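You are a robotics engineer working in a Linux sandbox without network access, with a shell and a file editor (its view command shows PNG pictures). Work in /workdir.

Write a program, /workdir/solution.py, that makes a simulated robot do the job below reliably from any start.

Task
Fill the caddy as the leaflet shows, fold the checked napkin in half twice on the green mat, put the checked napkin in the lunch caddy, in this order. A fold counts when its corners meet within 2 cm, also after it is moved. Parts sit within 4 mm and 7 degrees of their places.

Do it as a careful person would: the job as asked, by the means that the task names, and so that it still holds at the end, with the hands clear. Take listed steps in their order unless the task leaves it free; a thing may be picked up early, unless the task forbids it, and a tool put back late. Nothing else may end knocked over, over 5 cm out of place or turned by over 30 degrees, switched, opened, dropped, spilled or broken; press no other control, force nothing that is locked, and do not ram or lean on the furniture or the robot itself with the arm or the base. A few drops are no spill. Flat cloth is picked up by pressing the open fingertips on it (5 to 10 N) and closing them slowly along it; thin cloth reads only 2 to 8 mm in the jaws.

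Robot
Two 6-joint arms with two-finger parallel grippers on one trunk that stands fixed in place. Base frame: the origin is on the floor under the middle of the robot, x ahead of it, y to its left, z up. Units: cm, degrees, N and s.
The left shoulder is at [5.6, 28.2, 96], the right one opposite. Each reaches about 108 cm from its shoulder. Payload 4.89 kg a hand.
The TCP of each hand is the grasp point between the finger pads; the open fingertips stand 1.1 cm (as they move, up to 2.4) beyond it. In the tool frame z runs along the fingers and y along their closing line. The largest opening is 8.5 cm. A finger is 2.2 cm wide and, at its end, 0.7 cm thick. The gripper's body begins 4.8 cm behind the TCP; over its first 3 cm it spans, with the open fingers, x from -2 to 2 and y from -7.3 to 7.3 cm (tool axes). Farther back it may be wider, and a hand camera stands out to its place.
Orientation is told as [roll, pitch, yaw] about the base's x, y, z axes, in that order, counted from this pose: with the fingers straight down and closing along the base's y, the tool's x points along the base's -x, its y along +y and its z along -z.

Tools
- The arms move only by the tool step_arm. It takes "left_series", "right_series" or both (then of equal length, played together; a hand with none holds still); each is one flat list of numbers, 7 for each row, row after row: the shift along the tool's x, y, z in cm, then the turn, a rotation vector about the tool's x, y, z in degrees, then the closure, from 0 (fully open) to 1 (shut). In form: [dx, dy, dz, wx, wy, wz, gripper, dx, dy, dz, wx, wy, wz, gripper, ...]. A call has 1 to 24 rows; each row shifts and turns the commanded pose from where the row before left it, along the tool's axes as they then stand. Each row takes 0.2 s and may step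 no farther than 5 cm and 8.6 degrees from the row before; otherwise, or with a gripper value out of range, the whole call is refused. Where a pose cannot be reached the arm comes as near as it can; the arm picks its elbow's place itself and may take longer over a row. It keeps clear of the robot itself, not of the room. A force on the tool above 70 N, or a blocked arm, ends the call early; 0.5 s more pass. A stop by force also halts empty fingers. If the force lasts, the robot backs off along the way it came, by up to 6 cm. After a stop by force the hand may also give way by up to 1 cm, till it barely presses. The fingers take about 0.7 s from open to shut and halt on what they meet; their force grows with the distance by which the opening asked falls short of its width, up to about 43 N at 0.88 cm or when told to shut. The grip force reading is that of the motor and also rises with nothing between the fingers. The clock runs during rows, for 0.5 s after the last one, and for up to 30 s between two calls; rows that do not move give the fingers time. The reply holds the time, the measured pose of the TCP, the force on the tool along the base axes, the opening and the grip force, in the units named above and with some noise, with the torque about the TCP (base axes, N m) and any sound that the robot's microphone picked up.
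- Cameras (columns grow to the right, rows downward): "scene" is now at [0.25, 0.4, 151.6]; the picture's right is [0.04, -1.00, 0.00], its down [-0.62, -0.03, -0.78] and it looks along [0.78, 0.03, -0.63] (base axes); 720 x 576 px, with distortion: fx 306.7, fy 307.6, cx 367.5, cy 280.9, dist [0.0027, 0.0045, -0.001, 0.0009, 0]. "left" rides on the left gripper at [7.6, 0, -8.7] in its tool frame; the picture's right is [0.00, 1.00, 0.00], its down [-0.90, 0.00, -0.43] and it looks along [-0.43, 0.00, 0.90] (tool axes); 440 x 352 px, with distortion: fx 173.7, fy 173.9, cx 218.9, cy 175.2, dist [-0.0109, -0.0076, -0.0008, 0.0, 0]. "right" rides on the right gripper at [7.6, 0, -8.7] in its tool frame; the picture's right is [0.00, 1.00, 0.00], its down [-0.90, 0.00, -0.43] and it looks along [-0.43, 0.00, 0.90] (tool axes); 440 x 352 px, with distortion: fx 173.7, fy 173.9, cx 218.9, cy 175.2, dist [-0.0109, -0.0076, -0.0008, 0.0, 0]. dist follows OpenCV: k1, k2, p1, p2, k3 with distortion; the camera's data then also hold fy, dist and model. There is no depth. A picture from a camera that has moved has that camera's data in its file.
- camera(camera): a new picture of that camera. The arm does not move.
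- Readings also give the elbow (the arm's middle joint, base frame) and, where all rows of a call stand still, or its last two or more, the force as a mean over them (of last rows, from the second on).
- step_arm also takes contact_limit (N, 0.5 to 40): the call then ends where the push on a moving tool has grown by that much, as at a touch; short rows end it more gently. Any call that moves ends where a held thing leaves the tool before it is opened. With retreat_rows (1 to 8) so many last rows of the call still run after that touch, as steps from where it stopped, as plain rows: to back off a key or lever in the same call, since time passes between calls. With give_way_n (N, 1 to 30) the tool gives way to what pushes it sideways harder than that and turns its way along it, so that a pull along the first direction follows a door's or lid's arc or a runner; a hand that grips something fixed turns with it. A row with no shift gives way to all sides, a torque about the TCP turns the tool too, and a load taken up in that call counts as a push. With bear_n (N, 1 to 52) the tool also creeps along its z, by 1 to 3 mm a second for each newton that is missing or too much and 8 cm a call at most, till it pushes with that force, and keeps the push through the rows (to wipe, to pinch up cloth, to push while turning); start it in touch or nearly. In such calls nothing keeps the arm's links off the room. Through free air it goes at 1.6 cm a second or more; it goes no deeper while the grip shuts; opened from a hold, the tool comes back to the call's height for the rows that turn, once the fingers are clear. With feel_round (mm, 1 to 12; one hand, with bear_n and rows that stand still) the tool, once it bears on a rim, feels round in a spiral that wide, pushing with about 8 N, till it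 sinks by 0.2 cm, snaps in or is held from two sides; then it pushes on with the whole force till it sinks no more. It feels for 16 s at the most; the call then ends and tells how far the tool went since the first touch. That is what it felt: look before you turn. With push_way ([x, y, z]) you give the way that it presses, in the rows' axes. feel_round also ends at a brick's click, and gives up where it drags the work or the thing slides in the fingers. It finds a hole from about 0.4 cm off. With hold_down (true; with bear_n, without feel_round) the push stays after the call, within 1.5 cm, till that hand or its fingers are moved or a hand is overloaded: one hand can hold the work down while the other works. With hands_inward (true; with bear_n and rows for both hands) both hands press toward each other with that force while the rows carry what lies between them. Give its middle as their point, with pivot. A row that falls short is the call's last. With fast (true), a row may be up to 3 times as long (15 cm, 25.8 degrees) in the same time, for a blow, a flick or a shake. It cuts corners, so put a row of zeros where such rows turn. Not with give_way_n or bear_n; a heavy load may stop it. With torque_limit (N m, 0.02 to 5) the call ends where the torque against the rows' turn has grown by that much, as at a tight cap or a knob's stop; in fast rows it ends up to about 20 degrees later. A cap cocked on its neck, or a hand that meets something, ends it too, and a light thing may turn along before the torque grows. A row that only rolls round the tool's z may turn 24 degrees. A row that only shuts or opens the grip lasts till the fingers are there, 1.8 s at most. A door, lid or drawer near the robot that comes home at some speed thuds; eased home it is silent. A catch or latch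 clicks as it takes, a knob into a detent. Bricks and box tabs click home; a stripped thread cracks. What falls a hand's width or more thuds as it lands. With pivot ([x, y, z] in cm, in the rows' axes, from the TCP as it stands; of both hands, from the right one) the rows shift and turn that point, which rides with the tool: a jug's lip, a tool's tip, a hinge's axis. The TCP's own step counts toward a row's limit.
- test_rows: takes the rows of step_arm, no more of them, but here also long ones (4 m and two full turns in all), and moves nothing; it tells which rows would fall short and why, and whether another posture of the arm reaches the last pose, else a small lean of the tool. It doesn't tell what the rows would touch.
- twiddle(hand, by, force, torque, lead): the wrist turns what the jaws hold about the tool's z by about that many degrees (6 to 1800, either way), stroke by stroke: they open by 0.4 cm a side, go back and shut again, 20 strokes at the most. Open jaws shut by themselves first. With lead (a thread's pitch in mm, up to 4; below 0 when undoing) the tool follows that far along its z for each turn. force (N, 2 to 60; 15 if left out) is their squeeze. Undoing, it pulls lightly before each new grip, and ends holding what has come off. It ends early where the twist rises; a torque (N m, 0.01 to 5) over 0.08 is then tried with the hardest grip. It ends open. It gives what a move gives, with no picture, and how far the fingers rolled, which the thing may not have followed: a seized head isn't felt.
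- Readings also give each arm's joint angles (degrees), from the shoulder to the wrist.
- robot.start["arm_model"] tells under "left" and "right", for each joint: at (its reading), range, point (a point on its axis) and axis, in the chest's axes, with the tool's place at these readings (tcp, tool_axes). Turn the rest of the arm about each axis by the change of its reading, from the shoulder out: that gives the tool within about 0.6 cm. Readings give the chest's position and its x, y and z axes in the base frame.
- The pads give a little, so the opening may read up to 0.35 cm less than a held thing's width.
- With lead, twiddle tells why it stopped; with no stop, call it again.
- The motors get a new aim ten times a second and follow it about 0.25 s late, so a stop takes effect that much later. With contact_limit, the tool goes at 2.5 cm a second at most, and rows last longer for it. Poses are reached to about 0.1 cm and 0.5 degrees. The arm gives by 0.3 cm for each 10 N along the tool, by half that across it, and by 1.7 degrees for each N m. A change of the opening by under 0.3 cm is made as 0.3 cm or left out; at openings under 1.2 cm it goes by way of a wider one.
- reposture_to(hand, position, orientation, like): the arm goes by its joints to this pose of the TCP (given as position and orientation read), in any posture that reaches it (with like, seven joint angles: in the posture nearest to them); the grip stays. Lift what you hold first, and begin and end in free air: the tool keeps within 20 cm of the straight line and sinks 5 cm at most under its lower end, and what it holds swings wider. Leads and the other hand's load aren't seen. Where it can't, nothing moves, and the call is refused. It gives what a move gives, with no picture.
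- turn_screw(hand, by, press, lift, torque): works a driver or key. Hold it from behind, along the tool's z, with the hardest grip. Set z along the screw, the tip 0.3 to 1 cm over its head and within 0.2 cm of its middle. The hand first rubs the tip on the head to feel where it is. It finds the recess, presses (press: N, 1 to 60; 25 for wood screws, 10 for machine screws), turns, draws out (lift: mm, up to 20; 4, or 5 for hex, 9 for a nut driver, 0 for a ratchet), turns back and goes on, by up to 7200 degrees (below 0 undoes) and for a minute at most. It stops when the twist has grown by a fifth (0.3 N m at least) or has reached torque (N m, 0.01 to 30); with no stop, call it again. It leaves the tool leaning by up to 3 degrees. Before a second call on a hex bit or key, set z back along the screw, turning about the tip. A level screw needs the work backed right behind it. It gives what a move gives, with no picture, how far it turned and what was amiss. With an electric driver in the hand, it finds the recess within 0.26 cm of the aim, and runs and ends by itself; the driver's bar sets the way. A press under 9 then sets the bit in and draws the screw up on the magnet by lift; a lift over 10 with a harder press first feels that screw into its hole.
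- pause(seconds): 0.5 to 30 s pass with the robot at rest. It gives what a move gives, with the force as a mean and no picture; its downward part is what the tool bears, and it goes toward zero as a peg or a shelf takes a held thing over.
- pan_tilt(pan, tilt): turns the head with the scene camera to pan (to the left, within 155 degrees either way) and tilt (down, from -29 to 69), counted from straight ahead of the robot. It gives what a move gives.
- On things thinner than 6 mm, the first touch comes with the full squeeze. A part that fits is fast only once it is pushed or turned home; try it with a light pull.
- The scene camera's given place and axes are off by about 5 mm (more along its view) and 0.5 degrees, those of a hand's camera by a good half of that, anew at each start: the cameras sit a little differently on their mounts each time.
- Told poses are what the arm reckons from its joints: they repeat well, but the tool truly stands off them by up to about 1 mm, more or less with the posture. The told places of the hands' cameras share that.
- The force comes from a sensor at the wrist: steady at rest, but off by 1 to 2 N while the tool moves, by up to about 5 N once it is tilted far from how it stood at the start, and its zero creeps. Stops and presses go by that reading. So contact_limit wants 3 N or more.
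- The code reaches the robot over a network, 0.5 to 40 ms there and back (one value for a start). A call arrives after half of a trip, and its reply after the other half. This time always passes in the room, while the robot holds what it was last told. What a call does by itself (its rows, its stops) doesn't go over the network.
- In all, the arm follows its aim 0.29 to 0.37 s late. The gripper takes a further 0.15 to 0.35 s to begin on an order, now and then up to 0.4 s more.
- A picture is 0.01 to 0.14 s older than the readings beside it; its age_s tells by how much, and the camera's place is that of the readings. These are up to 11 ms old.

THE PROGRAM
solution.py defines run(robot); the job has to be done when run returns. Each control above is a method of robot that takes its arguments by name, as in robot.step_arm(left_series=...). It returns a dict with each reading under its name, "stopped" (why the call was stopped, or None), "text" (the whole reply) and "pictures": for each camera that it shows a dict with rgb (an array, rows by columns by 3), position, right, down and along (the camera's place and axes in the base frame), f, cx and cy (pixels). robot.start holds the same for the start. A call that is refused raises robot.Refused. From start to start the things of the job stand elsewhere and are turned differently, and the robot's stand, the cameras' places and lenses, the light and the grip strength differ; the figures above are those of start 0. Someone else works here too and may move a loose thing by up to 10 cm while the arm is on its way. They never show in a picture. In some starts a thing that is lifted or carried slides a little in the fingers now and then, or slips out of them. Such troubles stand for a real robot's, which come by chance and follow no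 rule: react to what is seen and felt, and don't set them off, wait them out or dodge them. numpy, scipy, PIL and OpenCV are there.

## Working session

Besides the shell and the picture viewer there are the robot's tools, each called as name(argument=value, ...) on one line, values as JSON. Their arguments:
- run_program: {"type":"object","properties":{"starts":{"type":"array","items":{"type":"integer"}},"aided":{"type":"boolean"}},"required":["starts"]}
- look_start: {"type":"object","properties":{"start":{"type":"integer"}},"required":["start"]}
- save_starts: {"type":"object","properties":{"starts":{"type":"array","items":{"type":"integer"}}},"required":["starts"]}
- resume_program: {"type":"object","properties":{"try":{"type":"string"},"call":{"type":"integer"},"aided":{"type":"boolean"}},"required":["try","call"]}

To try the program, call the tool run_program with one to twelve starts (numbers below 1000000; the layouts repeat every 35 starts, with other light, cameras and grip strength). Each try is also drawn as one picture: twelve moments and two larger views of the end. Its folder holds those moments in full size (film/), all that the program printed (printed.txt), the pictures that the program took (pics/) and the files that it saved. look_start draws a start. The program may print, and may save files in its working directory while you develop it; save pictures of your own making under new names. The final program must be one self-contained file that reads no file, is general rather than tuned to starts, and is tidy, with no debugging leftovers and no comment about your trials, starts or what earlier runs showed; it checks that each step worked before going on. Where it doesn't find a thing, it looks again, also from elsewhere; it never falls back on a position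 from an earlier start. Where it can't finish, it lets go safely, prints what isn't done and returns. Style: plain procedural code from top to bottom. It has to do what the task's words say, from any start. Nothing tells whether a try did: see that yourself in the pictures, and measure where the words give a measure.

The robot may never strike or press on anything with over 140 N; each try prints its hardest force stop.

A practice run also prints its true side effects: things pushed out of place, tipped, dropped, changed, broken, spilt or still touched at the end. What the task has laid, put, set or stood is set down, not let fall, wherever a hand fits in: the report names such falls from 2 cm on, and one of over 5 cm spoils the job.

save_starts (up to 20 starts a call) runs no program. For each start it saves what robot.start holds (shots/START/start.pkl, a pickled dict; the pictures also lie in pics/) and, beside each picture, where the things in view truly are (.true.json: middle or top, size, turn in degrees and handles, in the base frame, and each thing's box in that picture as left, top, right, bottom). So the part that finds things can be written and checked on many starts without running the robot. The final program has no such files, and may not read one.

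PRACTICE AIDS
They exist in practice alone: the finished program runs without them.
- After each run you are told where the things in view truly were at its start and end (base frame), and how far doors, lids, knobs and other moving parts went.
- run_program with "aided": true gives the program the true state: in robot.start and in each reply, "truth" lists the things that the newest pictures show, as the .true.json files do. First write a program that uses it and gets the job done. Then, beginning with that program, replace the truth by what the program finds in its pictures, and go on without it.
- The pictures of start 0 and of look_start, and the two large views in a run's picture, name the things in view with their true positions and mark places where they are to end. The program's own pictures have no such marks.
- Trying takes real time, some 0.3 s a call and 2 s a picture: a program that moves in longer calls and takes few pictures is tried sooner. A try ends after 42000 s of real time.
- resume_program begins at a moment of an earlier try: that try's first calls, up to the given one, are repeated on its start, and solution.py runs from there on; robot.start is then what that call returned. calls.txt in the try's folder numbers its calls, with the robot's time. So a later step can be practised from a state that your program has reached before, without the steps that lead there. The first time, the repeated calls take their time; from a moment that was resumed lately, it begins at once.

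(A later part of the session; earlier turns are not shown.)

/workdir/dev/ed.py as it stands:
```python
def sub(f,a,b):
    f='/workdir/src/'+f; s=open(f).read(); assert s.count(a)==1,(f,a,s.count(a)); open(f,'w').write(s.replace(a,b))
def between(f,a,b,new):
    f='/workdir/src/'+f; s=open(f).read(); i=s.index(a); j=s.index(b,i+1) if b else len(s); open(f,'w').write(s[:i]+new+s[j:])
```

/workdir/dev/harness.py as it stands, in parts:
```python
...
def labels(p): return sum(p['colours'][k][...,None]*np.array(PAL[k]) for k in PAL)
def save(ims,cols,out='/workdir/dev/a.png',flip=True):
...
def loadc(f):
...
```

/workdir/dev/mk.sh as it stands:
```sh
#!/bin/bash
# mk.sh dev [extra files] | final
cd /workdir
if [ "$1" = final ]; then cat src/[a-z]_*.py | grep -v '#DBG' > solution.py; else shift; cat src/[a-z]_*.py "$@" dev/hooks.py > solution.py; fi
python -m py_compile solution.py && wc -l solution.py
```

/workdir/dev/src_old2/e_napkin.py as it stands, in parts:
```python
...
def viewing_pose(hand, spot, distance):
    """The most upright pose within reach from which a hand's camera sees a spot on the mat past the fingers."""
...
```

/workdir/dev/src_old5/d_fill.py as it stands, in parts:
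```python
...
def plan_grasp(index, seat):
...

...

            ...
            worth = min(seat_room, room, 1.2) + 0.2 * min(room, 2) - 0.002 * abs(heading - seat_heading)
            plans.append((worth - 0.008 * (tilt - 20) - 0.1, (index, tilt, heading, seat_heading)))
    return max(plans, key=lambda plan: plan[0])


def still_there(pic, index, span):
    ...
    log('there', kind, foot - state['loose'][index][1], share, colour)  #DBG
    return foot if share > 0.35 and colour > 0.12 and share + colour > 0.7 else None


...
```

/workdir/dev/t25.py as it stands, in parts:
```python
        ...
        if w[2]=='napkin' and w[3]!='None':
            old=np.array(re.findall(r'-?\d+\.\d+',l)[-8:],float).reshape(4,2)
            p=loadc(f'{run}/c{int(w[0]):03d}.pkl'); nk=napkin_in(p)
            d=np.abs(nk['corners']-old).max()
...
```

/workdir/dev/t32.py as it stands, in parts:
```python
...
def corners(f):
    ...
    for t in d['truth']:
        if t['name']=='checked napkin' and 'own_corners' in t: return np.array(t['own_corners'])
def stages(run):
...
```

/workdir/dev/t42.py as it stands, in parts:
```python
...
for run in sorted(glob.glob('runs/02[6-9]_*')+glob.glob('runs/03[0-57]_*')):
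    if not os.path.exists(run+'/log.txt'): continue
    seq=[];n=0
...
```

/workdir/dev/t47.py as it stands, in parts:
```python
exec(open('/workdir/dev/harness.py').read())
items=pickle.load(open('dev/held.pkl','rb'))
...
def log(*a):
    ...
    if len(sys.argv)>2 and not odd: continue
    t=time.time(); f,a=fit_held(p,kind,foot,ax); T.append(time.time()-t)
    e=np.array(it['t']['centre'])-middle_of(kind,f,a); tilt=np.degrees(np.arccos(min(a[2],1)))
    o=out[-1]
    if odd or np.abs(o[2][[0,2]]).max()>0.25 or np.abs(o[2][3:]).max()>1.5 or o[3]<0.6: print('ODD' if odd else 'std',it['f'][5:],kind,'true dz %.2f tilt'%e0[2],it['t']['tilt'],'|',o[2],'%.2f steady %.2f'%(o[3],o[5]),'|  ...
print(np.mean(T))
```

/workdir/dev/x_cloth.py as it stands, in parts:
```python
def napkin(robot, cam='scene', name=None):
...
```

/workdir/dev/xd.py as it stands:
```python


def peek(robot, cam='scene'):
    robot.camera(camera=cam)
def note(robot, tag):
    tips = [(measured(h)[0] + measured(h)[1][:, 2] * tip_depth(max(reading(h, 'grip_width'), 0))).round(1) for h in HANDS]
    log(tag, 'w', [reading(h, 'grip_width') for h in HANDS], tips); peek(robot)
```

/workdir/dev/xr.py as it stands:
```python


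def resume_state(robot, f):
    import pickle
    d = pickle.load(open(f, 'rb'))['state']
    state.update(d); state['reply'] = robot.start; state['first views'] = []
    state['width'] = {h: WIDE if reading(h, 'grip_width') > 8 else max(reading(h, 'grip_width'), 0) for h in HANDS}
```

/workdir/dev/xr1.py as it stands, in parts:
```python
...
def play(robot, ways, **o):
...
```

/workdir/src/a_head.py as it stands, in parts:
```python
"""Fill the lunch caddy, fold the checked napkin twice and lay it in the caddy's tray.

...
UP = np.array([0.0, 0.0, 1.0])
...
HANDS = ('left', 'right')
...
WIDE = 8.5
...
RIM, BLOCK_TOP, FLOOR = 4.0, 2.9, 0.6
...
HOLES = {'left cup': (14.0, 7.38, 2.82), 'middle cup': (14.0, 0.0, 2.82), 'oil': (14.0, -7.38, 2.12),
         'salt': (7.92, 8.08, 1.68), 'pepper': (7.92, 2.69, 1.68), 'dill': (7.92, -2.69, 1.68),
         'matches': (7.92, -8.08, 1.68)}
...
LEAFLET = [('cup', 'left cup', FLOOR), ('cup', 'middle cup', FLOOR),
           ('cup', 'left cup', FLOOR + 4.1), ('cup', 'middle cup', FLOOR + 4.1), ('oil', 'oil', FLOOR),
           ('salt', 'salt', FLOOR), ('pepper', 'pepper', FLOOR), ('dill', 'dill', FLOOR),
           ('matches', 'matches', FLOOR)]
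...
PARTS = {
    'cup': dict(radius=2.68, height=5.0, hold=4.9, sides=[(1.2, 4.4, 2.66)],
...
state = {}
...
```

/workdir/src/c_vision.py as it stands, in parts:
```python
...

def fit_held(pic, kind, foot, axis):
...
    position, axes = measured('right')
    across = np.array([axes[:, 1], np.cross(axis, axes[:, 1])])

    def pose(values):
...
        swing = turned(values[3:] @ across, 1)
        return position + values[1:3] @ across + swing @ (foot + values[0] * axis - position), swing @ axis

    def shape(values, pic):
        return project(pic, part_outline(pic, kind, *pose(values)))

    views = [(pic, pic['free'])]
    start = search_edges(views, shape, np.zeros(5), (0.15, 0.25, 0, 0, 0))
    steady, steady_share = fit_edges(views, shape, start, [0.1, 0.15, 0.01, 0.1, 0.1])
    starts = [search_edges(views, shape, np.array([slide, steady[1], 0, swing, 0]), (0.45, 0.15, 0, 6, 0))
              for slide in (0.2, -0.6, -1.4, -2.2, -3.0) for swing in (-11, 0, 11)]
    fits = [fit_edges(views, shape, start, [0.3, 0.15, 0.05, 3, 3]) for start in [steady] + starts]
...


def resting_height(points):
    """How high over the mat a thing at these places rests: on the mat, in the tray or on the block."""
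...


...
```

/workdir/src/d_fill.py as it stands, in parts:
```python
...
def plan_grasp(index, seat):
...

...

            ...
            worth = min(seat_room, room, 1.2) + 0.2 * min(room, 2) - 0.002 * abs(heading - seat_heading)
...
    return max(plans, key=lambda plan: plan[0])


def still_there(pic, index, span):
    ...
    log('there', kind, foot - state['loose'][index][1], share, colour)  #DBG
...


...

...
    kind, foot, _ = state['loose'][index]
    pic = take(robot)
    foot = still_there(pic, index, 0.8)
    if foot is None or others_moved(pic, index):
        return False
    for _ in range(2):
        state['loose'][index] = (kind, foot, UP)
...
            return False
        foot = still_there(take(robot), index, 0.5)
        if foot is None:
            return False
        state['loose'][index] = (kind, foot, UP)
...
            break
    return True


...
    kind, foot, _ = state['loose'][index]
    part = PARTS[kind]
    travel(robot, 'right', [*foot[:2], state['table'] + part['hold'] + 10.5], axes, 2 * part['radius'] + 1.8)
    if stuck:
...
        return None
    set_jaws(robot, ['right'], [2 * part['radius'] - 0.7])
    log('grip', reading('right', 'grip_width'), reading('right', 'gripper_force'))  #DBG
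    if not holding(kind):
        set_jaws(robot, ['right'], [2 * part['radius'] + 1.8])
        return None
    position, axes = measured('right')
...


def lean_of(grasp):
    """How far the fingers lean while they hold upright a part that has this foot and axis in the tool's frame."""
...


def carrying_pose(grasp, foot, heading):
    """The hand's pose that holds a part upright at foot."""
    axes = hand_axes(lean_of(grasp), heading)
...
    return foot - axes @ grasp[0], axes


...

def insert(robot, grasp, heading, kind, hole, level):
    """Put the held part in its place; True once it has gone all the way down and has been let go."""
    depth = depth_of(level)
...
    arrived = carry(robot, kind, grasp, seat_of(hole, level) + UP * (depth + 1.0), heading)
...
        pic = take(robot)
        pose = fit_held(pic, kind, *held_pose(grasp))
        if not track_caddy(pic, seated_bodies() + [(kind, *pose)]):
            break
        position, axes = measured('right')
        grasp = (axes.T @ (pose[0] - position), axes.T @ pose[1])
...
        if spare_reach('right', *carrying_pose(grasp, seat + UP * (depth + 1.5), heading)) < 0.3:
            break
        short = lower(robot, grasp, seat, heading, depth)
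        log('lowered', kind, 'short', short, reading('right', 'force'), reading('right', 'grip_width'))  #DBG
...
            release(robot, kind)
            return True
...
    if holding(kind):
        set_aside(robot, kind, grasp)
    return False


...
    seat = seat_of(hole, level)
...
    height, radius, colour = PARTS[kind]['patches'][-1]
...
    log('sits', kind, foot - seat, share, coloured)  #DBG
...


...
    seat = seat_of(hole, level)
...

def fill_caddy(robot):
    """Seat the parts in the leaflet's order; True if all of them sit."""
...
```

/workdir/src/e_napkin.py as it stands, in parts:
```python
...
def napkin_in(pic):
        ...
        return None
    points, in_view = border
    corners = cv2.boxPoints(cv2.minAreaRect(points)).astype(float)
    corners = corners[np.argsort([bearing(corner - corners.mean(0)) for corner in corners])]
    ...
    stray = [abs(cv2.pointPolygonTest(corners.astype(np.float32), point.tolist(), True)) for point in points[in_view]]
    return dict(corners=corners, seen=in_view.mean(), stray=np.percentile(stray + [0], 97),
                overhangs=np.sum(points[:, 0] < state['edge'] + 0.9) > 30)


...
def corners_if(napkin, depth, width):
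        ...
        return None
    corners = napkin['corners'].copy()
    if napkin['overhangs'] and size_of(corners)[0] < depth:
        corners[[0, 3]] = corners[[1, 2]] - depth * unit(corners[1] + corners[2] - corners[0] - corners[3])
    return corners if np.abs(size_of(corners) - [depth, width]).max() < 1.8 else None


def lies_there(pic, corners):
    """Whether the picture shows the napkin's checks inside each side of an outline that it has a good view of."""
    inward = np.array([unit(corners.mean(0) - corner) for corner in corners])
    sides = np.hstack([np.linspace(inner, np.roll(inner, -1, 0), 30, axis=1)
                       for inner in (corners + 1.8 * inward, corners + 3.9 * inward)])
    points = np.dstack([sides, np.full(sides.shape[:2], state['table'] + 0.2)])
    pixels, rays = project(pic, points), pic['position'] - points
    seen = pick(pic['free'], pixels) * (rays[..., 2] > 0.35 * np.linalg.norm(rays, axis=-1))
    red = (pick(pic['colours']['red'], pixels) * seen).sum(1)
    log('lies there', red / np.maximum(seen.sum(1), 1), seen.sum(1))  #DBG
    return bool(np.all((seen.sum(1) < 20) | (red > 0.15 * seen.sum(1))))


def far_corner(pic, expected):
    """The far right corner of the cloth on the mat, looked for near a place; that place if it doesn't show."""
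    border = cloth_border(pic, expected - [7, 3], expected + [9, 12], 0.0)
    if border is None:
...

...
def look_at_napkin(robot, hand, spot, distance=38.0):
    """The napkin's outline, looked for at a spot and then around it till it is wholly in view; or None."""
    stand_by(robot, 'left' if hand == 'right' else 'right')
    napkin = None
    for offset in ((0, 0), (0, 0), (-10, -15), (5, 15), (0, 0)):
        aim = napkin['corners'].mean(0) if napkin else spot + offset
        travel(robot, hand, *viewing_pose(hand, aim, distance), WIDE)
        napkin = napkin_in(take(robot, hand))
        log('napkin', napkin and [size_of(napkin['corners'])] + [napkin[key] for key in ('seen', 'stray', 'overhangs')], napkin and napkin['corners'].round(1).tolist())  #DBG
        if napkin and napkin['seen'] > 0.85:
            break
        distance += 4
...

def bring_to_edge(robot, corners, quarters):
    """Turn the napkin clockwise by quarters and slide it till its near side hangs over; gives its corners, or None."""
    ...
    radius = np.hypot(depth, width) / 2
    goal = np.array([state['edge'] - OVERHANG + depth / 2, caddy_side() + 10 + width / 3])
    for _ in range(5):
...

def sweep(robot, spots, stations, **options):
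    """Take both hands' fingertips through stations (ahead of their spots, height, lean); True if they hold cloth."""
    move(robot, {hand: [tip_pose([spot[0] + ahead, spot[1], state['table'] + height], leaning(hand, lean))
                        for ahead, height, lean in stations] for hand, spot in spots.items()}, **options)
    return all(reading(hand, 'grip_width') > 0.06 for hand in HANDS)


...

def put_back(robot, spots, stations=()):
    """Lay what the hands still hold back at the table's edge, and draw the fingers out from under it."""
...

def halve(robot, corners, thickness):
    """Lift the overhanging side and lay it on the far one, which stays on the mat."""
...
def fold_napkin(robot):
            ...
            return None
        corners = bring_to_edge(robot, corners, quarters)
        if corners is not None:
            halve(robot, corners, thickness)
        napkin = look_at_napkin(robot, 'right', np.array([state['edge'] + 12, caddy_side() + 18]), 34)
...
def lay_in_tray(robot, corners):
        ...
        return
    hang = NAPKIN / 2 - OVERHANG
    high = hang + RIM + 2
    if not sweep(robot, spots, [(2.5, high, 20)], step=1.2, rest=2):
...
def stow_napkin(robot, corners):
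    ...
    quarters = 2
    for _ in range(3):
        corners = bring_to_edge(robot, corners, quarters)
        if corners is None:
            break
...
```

```bash
cd /workdir && python - <<'EOF'
exec(open('/workdir/dev/ed.py').read())
between('c_vision.py','def fit_held(','def resting_height(','''def fit_held(pic, kind, foot, axis):
    """The foot and axis of a held part by the picture: it may have slid or swung between the pads."""
    position, axes = measured('right')
    across = np.array([axes[:, 1], np.cross(axis, axes[:, 1])])

    def pose(values):
        """The part slid along its axis, shifted sideways and ahead, swung and rolled by these five values."""
        swing = turned(values[3:] @ across, 1)
        return position + values[1:3] @ across + swing @ (foot + values[0] * axis - position), swing @ axis

    def shape(values, pic):
        return project(pic, part_outline(pic, kind, *pose(values)))

    views = [(pic, pic['free'])]
    start = search_edges(views, shape, np.zeros(5), (0.15, 0.25, 0, 0, 0))
    steady, steady_share = fit_edges(views, shape, start, [0.1, 0.15, 0.01, 0.1, 0.1])
    starts = [search_edges(views, shape, np.array([slide, steady[1], 0, swing, 0]), (0.45, 0.15, 0, 6, 0))
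              for slide in (0.2, -0.6, -1.4, -2.2, -3.0) for swing in (-11, 0, 11)]
    fits = [fit_edges(views, shape, start, [0.3, 0.15, 0.05, 3, 3]) for start in [steady] + starts]
    values, share = max(fits + [(steady, steady_share + 0.04)],
                        key=lambda fit: fit[1] - np.abs(fit[0]) @ [0.02, 0, 0.35, 0.003, 0.003])
    log('held', kind, values, share, 'steady', steady_share)  #DBG
    return pose(values) if share > 0.5 else (foot, axis)


''')
sub('d_fill.py','''    axes = hand_axes(lean_of(grasp), heading)
    return foot - axes @ grasp[0], axes
''','''    axes = hand_axes(lean_of(grasp), heading)
    axes = turned(np.cross(axes @ grasp[1], UP), np.degrees(1)) @ axes
    return foot - axes @ grasp[0], axes
''')
sub('d_fill.py',"    return foot if share > 0.35 and colour > 0.12 and share + colour > 0.7 else None",
"    return foot if share > 0.6 or share > 0.35 and colour > 0.12 and share + colour > 0.7 else None")
sub('d_fill.py','''            plans.append((worth - 0.008 * (tilt - 20) - 0.1, (index, tilt, heading, seat_heading)))
''','''            failures = sum(np.linalg.norm(place - foot) < 1 and abs(way - heading) < 30 for place, way in state['tried'])
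            plans.append(((worth - 0.008 * (tilt - 20) - 0.1) / (1 + failures), (index, tilt, heading, seat_heading)))
''')
between('d_fill.py','def pick_up(','def lean_of(','''def reach_for(robot, index, axes):
    """Bring the open fingers round a loose part, guided by pictures; False if it isn't there."""
    kind, foot, _ = state['loose'][index]
    pic = take(robot)
    foot = still_there(pic, index, 0.8)
    if foot is None or others_moved(pic, index):
        return False
    for _ in range(2):
        state['loose'][index] = (kind, foot, UP)
        if move(robot, {'right': [(foot + UP * PARTS[kind]['hold'], axes)]}, step=1.0, contact_limit=10):
            return False
        foot = still_there(take(robot), index, 0.5)
        if foot is None:
            return False
        state['loose'][index] = (kind, foot, UP)
        if np.linalg.norm(foot + UP * PARTS[kind]['hold'] - measured('right')[0]) < 0.35:
            break
    return True


def pick_up(robot, index, axes, stuck=False):
    """Grasp a loose part, by touch if it is stuck in a hole; gives its foot and axis in the tool's frame, or None."""
    kind, foot, _ = state['loose'][index]
    part = PARTS[kind]
    travel(robot, 'right', [*foot[:2], state['table'] + part['hold'] + 10.5], axes, 2 * part['radius'] + 1.8)
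    if stuck:
        move(robot, {'right': [(foot + UP * part['hold'], axes)]}, step=0.5, contact_limit=6)
    elif not reach_for(robot, index, axes):
        return None
    set_jaws(robot, ['right'], [2 * part['radius'] - 0.7])
    log('grip', reading('right', 'grip_width'), reading('right', 'gripper_force'))  #DBG
    if not holding(kind):
        set_jaws(robot, ['right'], [2 * part['radius'] + 1.8])
        return None
    position, axes = measured('right')
    return (axes.T @ (state['loose'].pop(index)[1] - position)) * [1, 0, 1], axes.T @ UP


''')
between('d_fill.py','def insert(','def fill_caddy(','''def insert(robot, grasp, heading, kind, hole, level):
    """Put the held part in its place; True once it has gone all the way down and has been let go."""
    depth = depth_of(level)
    nudges = [(0, 0)] * 3 + [(0.18, 0), (-0.18, 0), (0, 0.15), (0, -0.15), (0.35, 0), (-0.35, 0)]
    arrived = carry(robot, kind, grasp, seat_of(hole, level) + UP * (depth + 1.0), heading)
    for attempt, nudge in enumerate(nudges if arrived else []):
        pic = take(robot)
        pose = fit_held(pic, kind, *held_pose(grasp))
        if not track_caddy(pic, seated_bodies() + [(kind, *pose)]):
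            break
        position, axes = measured('right')
        grasp = (axes.T @ (pose[0] - position), axes.T @ pose[1])
        seat = seat_of(hole, level) + turned(UP, heading) @ [*nudge, 0]
        if spare_reach('right', *carrying_pose(grasp, seat + UP * (depth + 1.5), heading)) < 0.3:
            break
        short = lower(robot, grasp, seat, heading, depth)
        log('lowered', kind, 'short', short, reading('right', 'force'), reading('right', 'grip_width'))  #DBG
        if short < (0.3 if attempt < 3 else 0.4 * depth + 0.1) or not holding(kind):
            release(robot, kind)
            return True
        shift(robot, ['right'], UP * (max(depth - short, 0) + 1.0), step=1.0, rest=2)
    if holding(kind):
        set_aside(robot, kind, grasp)
    return False


def sits_right(robot, kind, hole, level):
    """Whether pictures from two sides show a part at its place in the caddy."""
    pics = [look_from(robot, (*HOLES[hole][:2], 17), 25, heading) for heading in (0, 60)]
    seat = seat_of(hole, level)
    foot, share = fit_standing(views_of(pics, seat, seated_bodies()), kind, seat, 0.2, depth_of(level))
    height, radius, colour = PARTS[kind]['patches'][-1]
    tops = [ring(seat, UP, height, radius, np.linspace(-0.7, 0.7, 7), pic['position'] - seat) for pic in pics]
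    coloured = [pick(pic['colours'][colour], project(pic, top)).mean() for pic, top in zip(pics, tops)]
    log('sits', kind, foot - seat, share, coloured)  #DBG
    return share > 0.45 and np.mean(coloured) > 0.1 and np.linalg.norm(foot - seat) < 0.4


def try_seating(robot, kind, hole, level):
    """Put a part of this kind in its place, first of all one that is left on the block; True if it seems to sit."""
    seat = seat_of(hole, level)
    own = {index: body for index, body in enumerate(state['loose']) if body[0] == kind}
    own = {index: body for index, body in own.items() if resting_height(middle_of(*body)) == BLOCK_TOP} or own
    plan = max([plan_grasp(index, seat) for index in own], key=lambda option: option[0], default=(0, None))[1]
    log('PLAN', kind, plan and (state['loose'][plan[0]][1], plan[1:]))  #DBG
    if plan is None:
        clear_up(robot, own.values())
        return False
    index, tilt, heading, seat_heading = plan
    state['tried'].append((own[index][1], heading))
    grasp = pick_up(robot, index, hand_axes(tilt, heading), np.linalg.norm(own[index][1] - seat) < 0.5)
    return grasp is not None and insert(robot, grasp, seat_heading, kind, hole, level)


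def seat_part(robot, kind, hole, level):
    """Get a part of this kind into its place, looking afresh after each failure; True once it is seen to sit there."""
    state['tried'] = []
    for _ in range(10):
        if try_seating(robot, kind, hole, level) and sits_right(robot, kind, hole, level):
            return True
        robot.pause(seconds=2)  # a part that has dropped must be at rest to be measured
        log('RETRY', kind)  #DBG
        survey(robot)
        seat = seat_of(hole, level)
        elsewhere = [body for body in state['loose']
                     if body[2][2] < 0.85 or np.linalg.norm((middle_of(*body) - seat)[:2]) > 1.5]
        if kind in lacking(elsewhere):
            state['loose'] = elsewhere
            if sits_right(robot, kind, hole, level):
                return True
            state['loose'].append((kind, seat + UP * 0.3, UP))
    return False


''')
EOF
python - <<'EOF'
import re
s=open('/workdir/dev/t47.py').read()
s=s.replace("f,a,s=fit_held(p,kind,foot,ax)","f,a=fit_held(p,kind,foot,ax)")
s=re.sub(r"    if odd or o\[5\].*\n","    if odd or np.abs(o[2][[0,2]]).max()>0.25 or np.abs(o[2][3:]).max()>1.5 or o[3]<0.6: print('ODD' if odd else 'std',it['f'][5:],kind,'true dz %.2f tilt'%e0[2],it['t']['tilt'],'|',o[2],'%.2f steady %.2f'%(o[3],o[5]),'| err',e,'tilt %.1f'%tilt)\n",s)
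open('/workdir/dev/t47.py','w').write(s)
EOF
export OMP_NUM_THREADS=1 OPENBLAS_NUM_THREADS=1; (python dev/t47.py 0 > /tmp/o0 &  python dev/t47.py 1 > /tmp/o1; wait); sort /tmp/o0 /tmp/o1
```

```text
1.1577566074602532
1.1838460589900162
ODD 026_start101/c042.pkl cup true dz 0.03 tilt 0 | [-0.04  0.1   0.17 -0.17 -0.06] 0.70 steady 0.66 | err [ 0.07 -0.19  0.06] tilt 0.2
ODD 026_start101/c047.pkl cup true dz 0.04 tilt 0 | [-0.03  0.1   0.17  0.04 -0.05] 0.77 steady 0.73 | err [ 0.06 -0.18  0.07] tilt 0.1
ODD 026_start11/c093.pkl oil true dz -0.69 tilt 0 | [-0.72  0.1   0.    0.85  0.06] 0.88 steady 0.40 | err [0.03 0.07 0.03] tilt 0.7
ODD 026_start11/c132.pkl dill true dz -0.31 tilt 1 | [-0.16  0.11 -0.    0.85  0.63] 0.90 steady 0.86 | err [ 0.12  0.14 -0.14] tilt 1.3
ODD 026_start201/c119.pkl dill true dz -2.55 tilt 2 | [-2.64 -0.03  0.   -0.26  1.34] 0.83 steady 0.35 | err [-0.01  0.08  0.08] tilt 1.7
ODD 026_start201/c123.pkl dill true dz -2.48 tilt 2 | [-2.55 -0.02  0.01  1.34  0.81] 0.72 steady 0.26 | err [0.16 0.15 0.07] tilt 1.9
ODD 026_start201/c127.pkl dill true dz -2.47 tilt 3 | [-2.6  -0.05 -0.02  1.05  0.89] 0.81 steady 0.33 | err [0.09 0.06 0.12] tilt 3.4
ODD 026_start46/c050.pkl cup true dz -0.27 tilt 1 | [-0.32  0.    0.2  -1.76 -0.05] 0.79 steady 0.23 | err [0.13 0.   0.05] tilt 1.7
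ODD 033_start500/c043.pkl cup true dz 0.00 tilt 1 | [ 0.    0.14 -0.01 -1.   -0.55] 0.74 steady 0.70 | err [ 0.05 -0.08  0.  ] tilt 1.3
ODD 033_start500/c060.pkl cup true dz -0.02 tilt 4 | [-0.03  0.13 -0.13 -3.96 -0.07] 0.87 steady 0.83 | err [ 0.01 -0.13  0.02] tilt 3.9
ODD 033_start500/c064.pkl cup true dz -0.07 tilt 4 | [-0.02  0.12 -0.05 -5.17 -0.51] 0.83 steady 0.46 | err [ 0.01 -0.1  -0.04] tilt 5.4
ODD 033_start500/c068.pkl cup true dz -0.07 tilt 4 | [-0.03  0.13 -0.08 -5.84 -0.27] 0.83 steady 0.45 | err [-0.02 -0.11 -0.03] tilt 5.7
ODD 033_start500/c072.pkl cup true dz -0.06 tilt 7 | [ 0.03  0.13 -0.04 -6.79 -0.58] 0.81 steady 0.46 | err [ 0.01 -0.19 -0.08] tilt 7.0
ODD 033_start500/c076.pkl cup true dz 0.03 tilt 7 | [ 0.02  0.13 -0.03 -6.76 -0.61] 0.77 steady 0.43 | err [-0.01 -0.09  0.01] tilt 7.0
ODD 033_start506/c044.pkl cup true dz 0.10 tilt 0 | [ 0.   -0.11 -0.05 -0.05 -0.03] 0.78 steady 0.74 | err [0.08 0.11 0.1 ] tilt 0.3
ODD 034_start511/c118.pkl dill true dz -1.47 tilt 3 | [-1.48 -0.02  0.04 -2.    0.34] 0.88 steady 0.37 | err [0.14 0.09 0.01] tilt 2.0
ODD 035_start518/c109.pkl pepper true dz 0.02 tilt 0 | [ 0.11 -0.12 -0.01 -0.    0.03] 0.76 steady 0.72 | err [ 0.12  0.14 -0.08] tilt 0.3
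ODD 035_start518/c114.pkl pepper true dz -0.03 tilt 6 | [ 0.08 -0.11 -0.    0.01  0.03] 0.94 steady 0.90 | err [ 0.12  0.09 -0.11] tilt 5.5
ODD 035_start518/c119.pkl pepper true dz 0.01 tilt 6 | [ 0.09 -0.09 -0.    0.05  0.04] 0.96 steady 0.92 | err [ 0.04  0.12 -0.07] tilt 5.4
ODD 035_start518/c124.pkl pepper true dz -0.03 tilt 5 | [ 0.09 -0.09 -0.01  0.01  0.04] 0.92 steady 0.88 | err [ 0.11  0.12 -0.12] tilt 5.4
ODD 035_start518/c128.pkl pepper true dz 0.02 tilt 5 | [ 0.08 -0.1  -0.    0.04  0.02] 0.78 steady 0.74 | err [ 0.12  0.11 -0.06] tilt 5.3
ODD 035_start530/c105.pkl salt true dz -1.68 tilt 4 | [-1.64 -0.08  0.28 -3.44  1.2 ] 0.94 steady 0.38 | err [ 0.11  0.16 -0.04] tilt 3.7
ODD 035_start541/c030.pkl cup true dz -0.08 tilt 4 | [-0.01 -0.1   0.05 -4.36  0.1 ] 0.80 steady 0.64 | err [-0.14  0.1  -0.07] tilt 4.5
ODD 035_start541/c034.pkl cup true dz -0.09 tilt 4 | [-0.   -0.1   0.02 -4.54  0.09] 0.80 steady 0.44 | err [-0.13  0.08 -0.09] tilt 4.5
ODD 035_start541/c038.pkl cup true dz -0.04 tilt 4 | [ 0.03 -0.09  0.06 -4.52  0.13] 0.85 steady 0.66 | err [-0.06  0.1  -0.08] tilt 4.4
ODD 035_start551/c093.pkl salt true dz -0.07 tilt 2 | [-0.14 -0.04  0.08 -1.3  -0.01] 0.92 steady 0.88 | err [0.15 0.14 0.07] tilt 1.3
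ODD 037_start1039/c025.pkl cup true dz -0.33 tilt 3 | [-0.33  0.08  0.02 -0.66 -0.2 ] 0.77 steady 0.70 | err [ 0.01 -0.13 -0.  ] tilt 1.0
ODD 037_start1039/c029.pkl cup true dz -0.28 tilt 8 | [-0.32  0.14 -0.05  3.48  0.26] 0.74 steady 0.67 | err [ 0.01 -0.21  0.03] tilt 6.1
std 026_start18/c076.pkl cup true dz -0.20 tilt 1 | [-0.08  0.01 -0.08 -1.56  0.36] 0.82 steady 0.79 | err [ 0.03  0.15 -0.11] tilt 1.9
std 033_start500/c056.pkl cup true dz -0.05 tilt 0 | [-0.    0.12 -0.27  0.06 -0.08] 0.83 steady 0.79 | err [-0.01 -0.08 -0.04] tilt 0.4
std 034_start513/c065.pkl cup true dz -0.05 tilt 1 | [ 0.05  0.05  0.14 -1.61  0.33] 0.85 steady 0.80 | err [ 0.13  0.04 -0.1 ] tilt 1.4
std 034_start517/c079.pkl oil true dz -0.16 tilt 0 | [-0.14 -0.05 -0.34  0.97  0.02] 0.88 steady 0.84 | err [-0.08  0.17 -0.02] tilt 1.1
```

```bash
cd /workdir && python - <<'EOF'
exec(open('/workdir/dev/ed.py').read())
sub('d_fill.py','''        if try_seating(robot, kind, hole, level) and sits_right(robot, kind, hole, level):
''','''        inserted = try_seating(robot, kind, hole, level)
        if inserted and sits_right(robot, kind, hole, level):
''')
sub('d_fill.py','''            state['loose'] = elsewhere
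            if sits_right(robot, kind, hole, level):
                return True
            state['loose'].append((kind, seat + UP * 0.3, UP))
''','''            if sits_right(robot, kind, hole, level):
                state['loose'] = elsewhere
                return True
            if inserted or len(elsewhere) < len(state['loose']):
                state['loose'] = elsewhere + [(kind, seat + UP * 0.3, UP)]
''')
EOF
cat > dev/t48.py <<'EOF'
exec(open('/workdir/dev/harness.py').read())
import os
def shares(pic, corners):
    inward = np.array([unit(corners.mean(0) - corner) for corner in corners])
    sides = np.hstack([np.linspace(inner, np.roll(inner, -1, 0), 30, axis=1) for inner in (corners + 1.8 * inward, corners + 3.9 * inward)])
    points = np.dstack([sides, np.full(sides.shape[:2], state['table'] + 0.2)])
    pixels, rays = project(pic, points), pic['position'] - points
    seen = pick(pic['free'], pixels) * (rays[..., 2] > 0.35 * np.linalg.norm(rays, axis=-1))
    ok=seen.sum(1)>=20
    return {k:((pick(pic['colours'][k], pixels) * seen).sum(1)/np.maximum(seen.sum(1),1))[ok] for k in ('red','grey','mat','wood')}
import re
R=[]
for run in sorted(glob.glob('runs/03[3-57]_*')):
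    last=None
    for l in open(run+'/log.txt'):
        w=l.split()
        if len(w)>3 and w[2]=='napkin' and '((' in l:
            nums=np.array(re.findall(r'-?\d+\.\d+',l[l.index('(('):]),float); last=nums.reshape(4,2)
        if len(w)>3 and w[2]=='lies':
            p=loadc(f'{run}/c{int(w[0]):03d}.pkl'); c=last.copy()
            d=size_of(c)[0]; D=30 if d>20 else 15
            if c[[0,3],0].min()<state['edge']+1.2: c[[0,3]]=c[[1,2]]-D*unit(c[1]+c[2]-c[0]-c[3])
            s=shares(p,c)
            if not len(s['red']): continue
            neg=[shares(p,c+o) for o in ([4,0],[0,4],[0,-4],[-4,0])]
            R.append((s['red'].min(),(s['red']+s['grey']).min(),s['mat'].max(),s['wood'].max(),*[(n['red']+n['grey']).min() if len(n['red']) else 9 for n in neg],*[n['mat'].max() if len(n['red']) else -1 for n in neg]))
            if R[-1][0]<0.25 or R[-1][1]<0.6 or R[-1][2]>0.2: print(run,w[0],p['name'],np.array(R[-1]))
R=np.array(R); print(len(R)); print(np.percentile(R,[0,2,10,50,90,98,100],axis=0))
EOF
python dev/t48.py
```

```text
runs/033_start495 203 right [0.25 0.9  0.01 0.08 0.9  0.02 0.02 0.   0.01 0.94 0.96 0.01]
runs/033_start497 189 left [0.21 0.56 0.27 0.04 0.   0.01 0.07 0.03 1.   0.99 0.92 0.95]
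runs/033_start500 227 right [0.09 0.86 0.01 0.1  0.91 0.06 0.02 0.07 0.01 0.91 0.96 0.02]
runs/033_start503 200 left [0.2  0.72 0.12 0.12 0.01 0.   0.02 0.04 0.98 0.99 0.57 0.5 ]
runs/035_start518 237 right [0.14 0.72 0.06 0.21 0.69 0.03 0.01 0.35 0.05 0.94 0.93 0.06]
runs/035_start518 245 right [0.2  0.7  0.07 0.22 0.68 0.03 0.01 0.35 0.06 0.94 0.91 0.07]
runs/035_start541 226 right [0.2  0.8  0.04 0.14 0.82 0.06 0.   0.11 0.03 0.93 0.98 0.03]
runs/035_start547 221 right [0.25 0.87 0.   0.12 0.89 0.01 0.01 0.16 0.   0.94 0.96 0.  ]
runs/037_start1054 187 left [0.17 0.93 0.01 0.05 0.   0.27 0.04 0.   1.   0.66 0.96 0.99]
runs/037_start1054 202 right [0.09 0.91 0.   0.07 0.91 0.03 0.02 0.17 0.   0.94 0.96 0.  ]
runs/037_start1054 210 right [0.17 0.92 0.   0.07 0.92 0.02 0.02 0.   0.   0.95 0.96 0.  ]
180
[[0.09 0.56 0.   0.01 0.   0.   0.   0.   0.   0.   0.5  0.  ]
 [0.17 0.72 0.   0.01 0.   0.   0.   0.   0.   0.   0.69 0.  ]
 [0.34 0.87 0.   0.02 0.   0.01 0.   0.   0.   0.   0.85 0.  ]
 [0.59 0.95 0.   0.04 0.11 0.04 0.01 0.01 0.83 0.89 0.95 0.01]
 [0.72 0.98 0.01 0.1  0.96 0.94 0.06 0.87 1.   0.98 0.99 0.98]
 [0.74 0.99 0.06 0.19 0.97 0.97 0.11 0.92 1.   0.99 0.99 0.99]
 [0.78 0.99 0.27 0.24 0.99 0.98 0.44 0.95 1.   1.   1.   0.99]]
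```

```bash
cd /workdir && grep -E 'napkin|lies|far corner' runs/037_start1054/log.txt | grep -v true | cut -c1-170 | head -30; cat > dev/t49.py <<'EOF'
exec(open('/workdir/dev/harness.py').read())
ims=[]
for f in sys.argv[1:]:
    p=loadc('runs/'+f+'.pkl'); ims+=[p['rgb'],labels(p)]
save(ims,4)
EOF
python dev/t49.py 037_start1054/c202 037_start1054/c199 033_start500/c227 033_start497/c189 2>&1 | tail -1; ls runs/037_start1054 | tail -22 | tr '\n' ' '
```

```text
146  280.2 napkin ([30.3  30.33] 1.00 1.00 False) ((81.80 13.90) (112.10 13.90) (112.10 44.00) (81.80 44.50))
149  283.8 lies there [0.26 0.28 0.6  0.4 ] [35 59 35 60]
158  301.5 napkin ([27.39 30.09] 0.98 0.16 True) ((64.00 3.10) (91.50 3.10) (91.30 33.30) (64.00 33.10))
161  307.6 lies there [0.38 0.33 0.7  0.48] [60  6  3 43]
170  319.5 far corner 81.70 2.97 49 36
173  324.0 far corner 82.05 2.97 50 37
184  337.6 napkin ([15.15 30.12] 1.00 0.16 False) ((68.80 2.40) (84.00 2.70) (83.50 32.70) (68.40 32.70))
187  343.6 lies there [0.27 0.31 0.67 0.17] [60 51 60 60]
199  365.1 napkin ([27.45 15.3 ] 1.00 0.45 True) ((64.00 5.70) (91.40 5.70) (91.40 21.00) (64.00 21.00))
202  371.2 lies there [0.5  0.25 0.09 0.42] [60 20 48 43]
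207  379.3 napkin ([27.3  15.15] 1.00 0.53 True) ((64.00 5.70) (91.30 5.70) (91.30 20.80) (64.00 20.80))
210  385.4 lies there [0.5  0.29 0.17 0.39] [60 26 50 43]
219  397.4 far corner 81.36 4.92 39 30
222  401.9 far corner 81.71 4.92 49 36
233  416.2 napkin ([14.96 15.58] 1.00 0.25 False) ((67.90 4.70) (83.20 4.40) (83.90 19.60) (69.30 20.60))
236  424.3 lies there [0.44 0.33 0.72 0.43] [60 60 60 60]
248  447.8 napkin ([12.91 15.5 ] 1.00 0.93 True) ((64.00 5.60) (76.90 5.30) (76.90 21.20) (64.00 20.70))
251  453.9 lies there [0.27 0.48 0.51 0.6 ] [60 60 60 60]
260  468.6 napkin ([12.4  15.59] 1.00 0.94 True) ((64.00 5.60) (76.20 5.30) (76.50 21.20) (64.00 20.90))
263  474.8 lies there [0.4  0.69 0.62 0.61] [60 60 60 34]
c228.pkl c233.pkl c236.pkl c248.pkl c251.pkl c260.pkl c263.pkl c266.pkl c268.pkl c271.pkl c272.pkl c274.pkl c276.pkl c279.pkl c284.pkl calls.txt film film.png log.txt pics printed.txt solution.py 
```

View /workdir/dev/a.png

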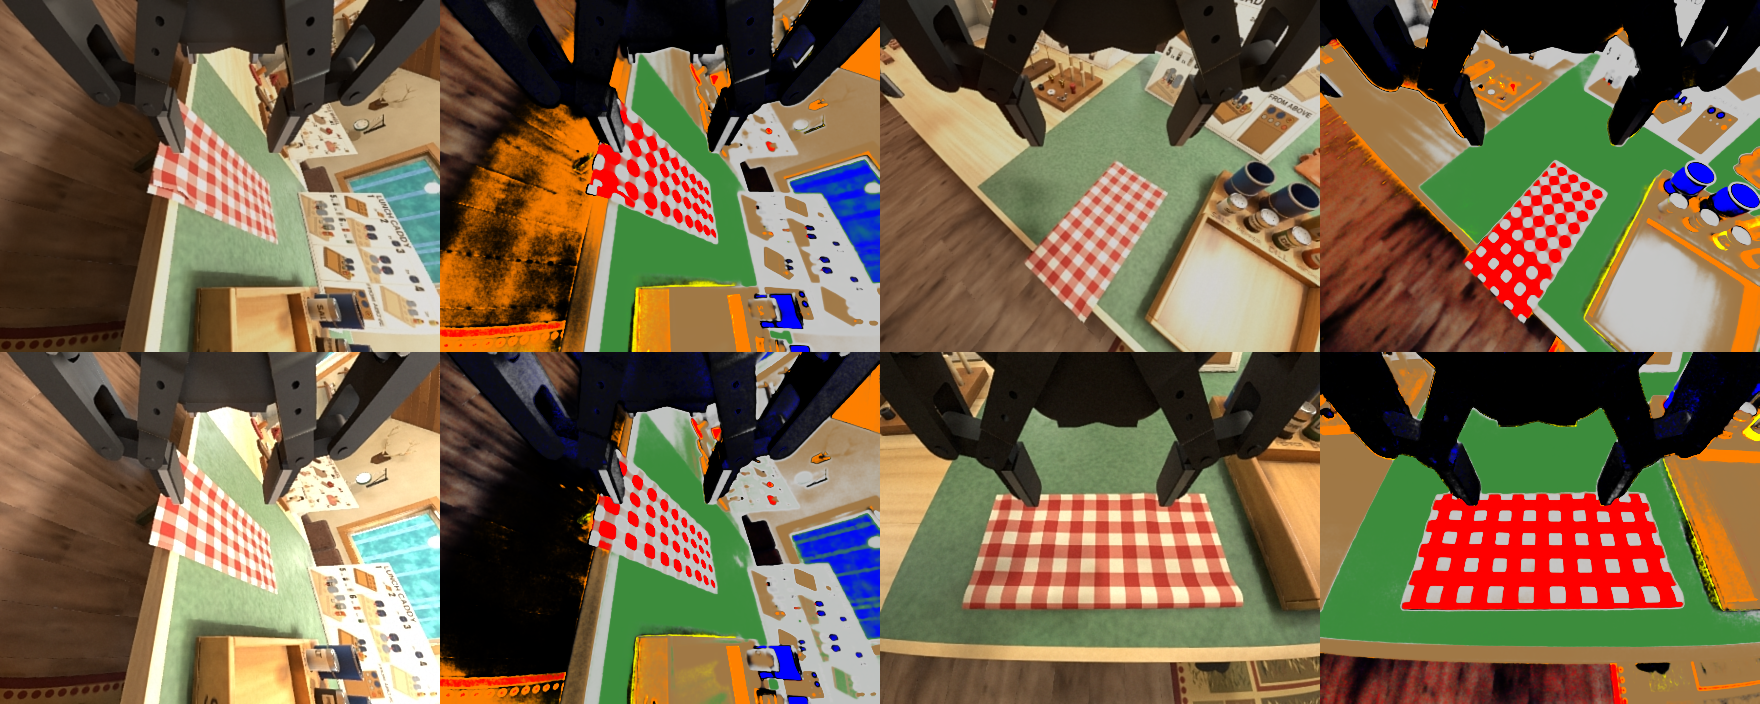

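```bash
cd /workdir && grep -h 'mat edge' runs/03[3-57]_*/log.txt | awk '{print $5-$8}' | sort -n | sed -n '1p;$p' && python - <<'EOF'
exec(open('/workdir/dev/ed.py').read())
f='e_napkin.py'
sub(f,'''    points, in_view = border
    corners = cv2.boxPoints''','''    overhangs = np.sum(border[0][:, 0] < state['edge'] + 0.9) > 30
    on_mat = border[0][:, 0] > state['edge'] + 2.2 * overhangs  # the bare table before the mat is as pale as the cloth
    if on_mat.sum() < 50:
        return None
    points, in_view = border[0][on_mat], border[1][on_mat]
    corners = cv2.boxPoints''')
sub(f,'''    return dict(corners=corners, seen=in_view.mean(), stray=np.percentile(stray + [0], 97),
                overhangs=np.sum(points[:, 0] < state['edge'] + 0.9) > 30)
''','''    return dict(corners=corners, seen=in_view.mean(), stray=np.percentile(stray + [0], 97), overhangs=overhangs)
''')
between(f,"    corners = napkin['corners'].copy()\n","def far_corner(",'''    corners = napkin['corners']
    if napkin['overhangs'] and depth - 11 < size_of(corners)[0] < depth:
        ahead = unit(corners[1] + corners[2] - corners[0] - corners[3])
        along = corners @ ahead
        corners = corners + np.outer(along.max() - [depth, 0, 0, depth] - along, ahead)
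    return corners if np.abs(size_of(corners) - [depth, width]).max() < 1.8 else None


def lies_there(pic, corners):
    """Whether the picture shows the napkin's colours inside each side of an outline that it has a good view of."""
    inward = np.array([unit(corners.mean(0) - corner) for corner in corners])
    sides = np.hstack([np.linspace(inner, np.roll(inner, -1, 0), 30, axis=1)
                       for inner in (corners + 1.8 * inward, corners + 3.9 * inward)])
    points = np.dstack([sides, np.full(sides.shape[:2], state['table'] + 0.2)])
    pixels, rays = project(pic, points), pic['position'] - points
    seen = pick(pic['free'], pixels) * (rays[..., 2] > 0.35 * np.linalg.norm(rays, axis=-1))
    cloth = (pick(pic['colours']['red'] + pic['colours']['grey'], pixels) * seen).sum(1)
    log('lies there', cloth / np.maximum(seen.sum(1), 1), seen.sum(1))  #DBG
    return bool(np.all((seen.sum(1) < 20) | (cloth > 0.45 * seen.sum(1))))


''')
sub(f,'''    """The napkin's outline, looked for at a spot and then around it till it is wholly in view; or None."""''',
'''    """The napkin's outline, looked for at a spot and then around it till it is seen whole and clear; or None."""''')
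sub(f,'''    for offset in ((0, 0), (0, 0), (-10, -15), (5, 15), (0, 0)):
        aim = napkin['corners'].mean(0) if napkin else spot + offset
        travel(robot, hand, *viewing_pose(hand, aim, distance), WIDE)
''','''    for offset, aside in (((0, 0), 0), ((0, 0), 0), ((-10, -15), 0.25), ((5, 15), -0.25), ((0, 0), 0)):
        aim = napkin['corners'].mean(0) if napkin else spot + offset
        travel(robot, hand, *viewing_pose(hand, aim, distance, (-0.17, aside)), WIDE)
''')
sub(f,"        if napkin and napkin['seen'] > 0.85:\n","        if napkin and napkin['seen'] > 0.85 and napkin['stray'] < 1.5:\n")
sub(f,"def bring_to_edge(robot, corners, quarters):","def bring_to_edge(robot, corners, quarters, overhang):")
sub(f,"state['edge'] - OVERHANG + depth / 2","state['edge'] - overhang + depth / 2")
sub(f,'''def sweep(robot, spots''','''def holding_cloth():
    return all(reading(hand, 'grip_width') > 0.06 for hand in HANDS)


def sweep(robot, spots''')
sub(f,'''for hand, spot in spots.items()}, **options)
    return all(reading(hand, 'grip_width') > 0.06 for hand in HANDS)
''','''for hand, spot in spots.items()}, **options)
    return holding_cloth()
''')
between(f,"def put_back(","def halve(",'''def draw_out(robot, spots):
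    """Open both hands at the table's edge and draw the fingers out from under the cloth."""
    log('PUT BACK', [reading(hand, 'grip_width') for hand in HANDS]); peek(robot)  #DBG
    stations = [*np.linspace((0, 0, 1.5), (0, -2, 5), 5), *np.linspace((0, -2, 5), (-6, -2, 5), 5)]
    for _ in range(2):
        if not play(robot, {hand: [scooping(hand, spots[hand], *station) for station in stations] for hand in HANDS}):
            break
    shift(robot, HANDS, UP * 12)


def put_back(robot, spots, stations=()):
    """Lay what the hands still hold back at the table's edge, and let go of it."""
    for station in (*stations, (-2, 4, 50), (0, 0.3, 52)):
        sweep(robot, spots, [station], step=1.2)
    draw_out(robot, spots)


def take_edge(robot, corners):
    """Take the overhanging side by its faces, near both corners; gives the fingertips' spots, or None."""
    bite = state['edge'] - 0.45 - corners[[0, 3], 0].max()
    spots = {'right': corners[0] + [bite, INSET], 'left': corners[3] + [bite, -INSET]}
    for hand in ('right', 'left'):
        travel(robot, hand, *scooping(hand, spots[hand], -1.4 - bite, 6, 6), 10)
    if not lies_there(take(robot), corners):
        return None
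    for leg in ([(-1.4 - bite, -1.3)], [(-bite, -2.6), (0, -2.6)]):
        move(robot, {hand: [scooping(hand, spots[hand], *place, 6)[:2] for place in leg] for hand in HANDS}, step=1.2)
    peek(robot, 'right')  #DBG
    stations = [*np.linspace((0, -2.6, 6), (0, 0, 4), 5), *np.linspace((0, 0, 4), (0, 0, 1.4), 5), *[(0, 0, 0)] * 4]
    play(robot, {hand: [scooping(hand, spots[hand], *station) for station in stations] for hand in HANDS})
    note(robot, 'taken')  #DBG
    if not holding_cloth():
        return draw_out(robot, spots)
    return spots if sweep(robot, spots, [(0, 3, 50)], step=1.2, rest=0) else put_back(robot, spots)


''')
sub(f,"        corners = bring_to_edge(robot, corners, quarters)\n        if corners is not None:\n            halve","        corners = bring_to_edge(robot, corners, quarters, OVERHANG)\n        if corners is not None:\n            halve")
sub(f,"    hang = NAPKIN / 2 - OVERHANG\n","    hang = corners[1][0] - state['edge']\n")
sub(f,'''    for _ in range(3):
        corners = bring_to_edge(robot, corners, quarters)
''','''    for more in (0.6, 1.2, 1.2, 0.6):
        corners = bring_to_edge(robot, corners, quarters, OVERHANG + more)
''')
EOF
grep -h ' taken ' runs/03[3-57]_*/log.txt | cut -c12-32 | tr -d '()' | awk '{print $3; print $4}' | sort -n | uniq -c | head -12
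cat > dev/t50.py <<'EOF'
exec(open('/workdir/dev/harness.py').read())
import re
R=[]
for run in sorted(glob.glob('runs/03[3-57]_*')):
    for l in open(run+'/log.txt'):
        w=l.split()
        if len(w)>3 and w[2]=='napkin' and '((' in l:
            old=np.array(re.findall(r'-?\d+\.\d+',l[l.index('(('):]),float).reshape(4,2)
            p=loadc(f'{run}/c{int(w[0]):03d}.pkl'); n=napkin_in(p)
            t=[t for t in p['truth'] if t['name']=='checked napkin']
            s=size_of(n['corners']); 
            if n['overhangs'] and t:
                D=30 if s[0]>17 else 15; W=30 if s[1]>20 else 15
                c=corners_if(n,D,W); own=np.array(t[0]['own_corners']); near=own[own[:,0]<state['edge']+3]
                if c is None: print('NONE',run,w[0],s,n['stray']); continue
                R.append((D,W,n['stray'],n['seen'],np.abs(n['corners'][1:3]-old[1:3]).max(),near[:,0].min()-c[[0,3],0].mean(),near[:,0].max()-c[[0,3],0].mean()))
R=np.array(R)
for D,W in ((30,30),(30,15),(15,15)):
    r=R[(R[:,0]==D)&(R[:,1]==W)]; print(D,W,len(r)); print(np.percentile(r[:,2:],[0,10,50,90,100],axis=0))
EOF
python dev/t50.py
```

```text
1.3
1.81
      2 0.14
     18 0.15
     24 0.16
     28 0.17
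      7 0.19
     26 0.20
     18 0.21
      1 0.22
      6 0.23
      7 0.24
      4 0.25
      1 0.27
30 30 30
[[ 0.15  1.    0.01 -0.5  -0.33]
 [ 0.15  1.    0.03 -0.37 -0.15]
 [ 0.21  1.    0.04 -0.13 -0.01]
 [ 0.3   1.    0.09  0.25  0.28]
 [ 0.3   1.    0.13  0.45  0.55]]
30 15 30
[[ 0.15  1.    0.01 -0.43 -0.24]
 [ 0.15  1.    0.03 -0.28 -0.17]
 [ 0.24  1.    0.04 -0.11 -0.02]
 [ 0.3   1.    0.05  0.06  0.09]
 [ 0.33  1.    0.12  0.11  0.31]]
15 15 39
[[ 0.15  1.    0.01 -0.81 -0.42]
 [ 0.17  1.    0.03 -0.68 -0.25]
 [ 0.21  1.    0.05 -0.5   0.18]
 [ 0.3   1.    0.11 -0.26  0.54]
 [ 0.4   1.    0.22 -0.06  0.94]]
```

```bash
cd /workdir && sed -n 28,36p runs/037_start1039/calls.txt | cut -c1-140; cat > dev/xr2.py <<'EOF'


def run(robot):
    resume_state(robot, '/workdir/runs/037_start1039/c034.pkl')
    _try = globals()['try_seating']
    calls = []
    def first(*a):
        calls.append(1)
        return True if len(calls) == 1 else _try(*a)
    globals()['try_seating'] = first
    for _ in range(3):
        log('RESULT', seat_part(robot, *LEAFLET[state['seated']]))
        state['seated'] += 1
EOF
dev/mk.sh dev dev/xd.py dev/xr.py dev/xr2.py
```

```text
28 53.3 s step_arm
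29 53.3 s camera
30 54.8 s step_arm
31 57.6 s step_arm
32 58.9 s step_arm
33 61.0 s step_arm
34 61.0 s camera
35 63.7 s pause
36 66.0 s step_arm
1708 solution.py
```

resume_program(try="037_start1039", call=33, aided=true)

```text
start 1039: the program ran to its end; ended at 186 s after 66 calls; force stops 0; side effects: none; picture: runs/039_start1039/film.png
truly, at the start (base frame, cm): salt shaker middle [74.7, 0.2, 77.3], turned -90.0 degrees; pepper shaker middle [93.6, -1.2, 77.3], turned -89.0 degrees; dill shaker middle [82.0, 5.9, 77.3], turned -95.0 degrees; match safe middle [76.0, -45.0, 77.8], turned -90.0 degrees; oil bottle middle [89.0, -36.6, 78.8], turned -61.0 degrees; enamel cup middle [74.3, 10.4, 76.5], turned -73.0 degrees; enamel cup middle [83.1, -0.7, 76.5], turned -103.0 degrees; enamel cup middle [74.6, -38.0, 76.5], turned -90.0 degrees; enamel cup middle [82.7, -43.5, 76.5], turned -90.0 degrees; checked napkin middle [97.0, 23.9, 74.0], its own corners [[82.0, 38.8, 74.2], [82.0, 9.0, 74.0], [112.0, 8.9, 74.0], [112.0, 39.0, 74.0]], 100% lying open; green mat top [107.5, -6.5, 74.0], turned -90.0 degrees; lunch caddy top [79.2, -18.0, 74.6], turned -90.0 degrees
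truly, at the end (base frame, cm): salt shaker middle [74.7, 0.2, 77.3], turned -90.0 degrees; pepper shaker middle [93.6, -1.2, 77.3], turned -89.0 degrees; dill shaker middle [82.0, 5.9, 77.3], turned -95.0 degrees; match safe middle [76.0, -45.0, 77.8], turned -90.0 degrees; oil bottle middle [89.0, -36.6, 78.8], turned -61.0 degrees; enamel cup middle [99.4, -10.6, 77.1], turned -68.0 degrees; enamel cup middle [83.1, -0.7, 76.5], turned -103.0 degrees; enamel cup middle [99.5, -10.6, 81.2], turned -45.0 degrees; enamel cup middle [99.4, -18.1, 77.1], turned -91.0 degrees; checked napkin middle [97.0, 23.9, 74.0], its own corners [[82.0, 38.8, 74.2], [82.0, 9.0, 74.0], [112.0, 8.9, 74.0], [112.0, 39.0, 74.0]], 100% lying open; green mat top [107.5, -6.5, 74.0], turned -90.0 degrees; lunch caddy top [79.1, -18.1, 74.6], turned -90.0 degrees; lunch caddy middle [85.4, -18.1, 76.0], turned -90.0 degrees; loon t-shirt middle [121.3, -33.1, 76.6], its own corners (two of the hem, then the upper outer ends) [[123.6, -38.6, 74.6], [118.9, -36.0, 74.2], [124.6, -32.1, 74.1], [106.7, -33.2, 74.7]], the middle of its top edge [117.5, -29.1, 74.2], 20% lying open; lunch caddy leaflet middle [135.2, 1.8, 87.3], turned -83.0 degrees
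```

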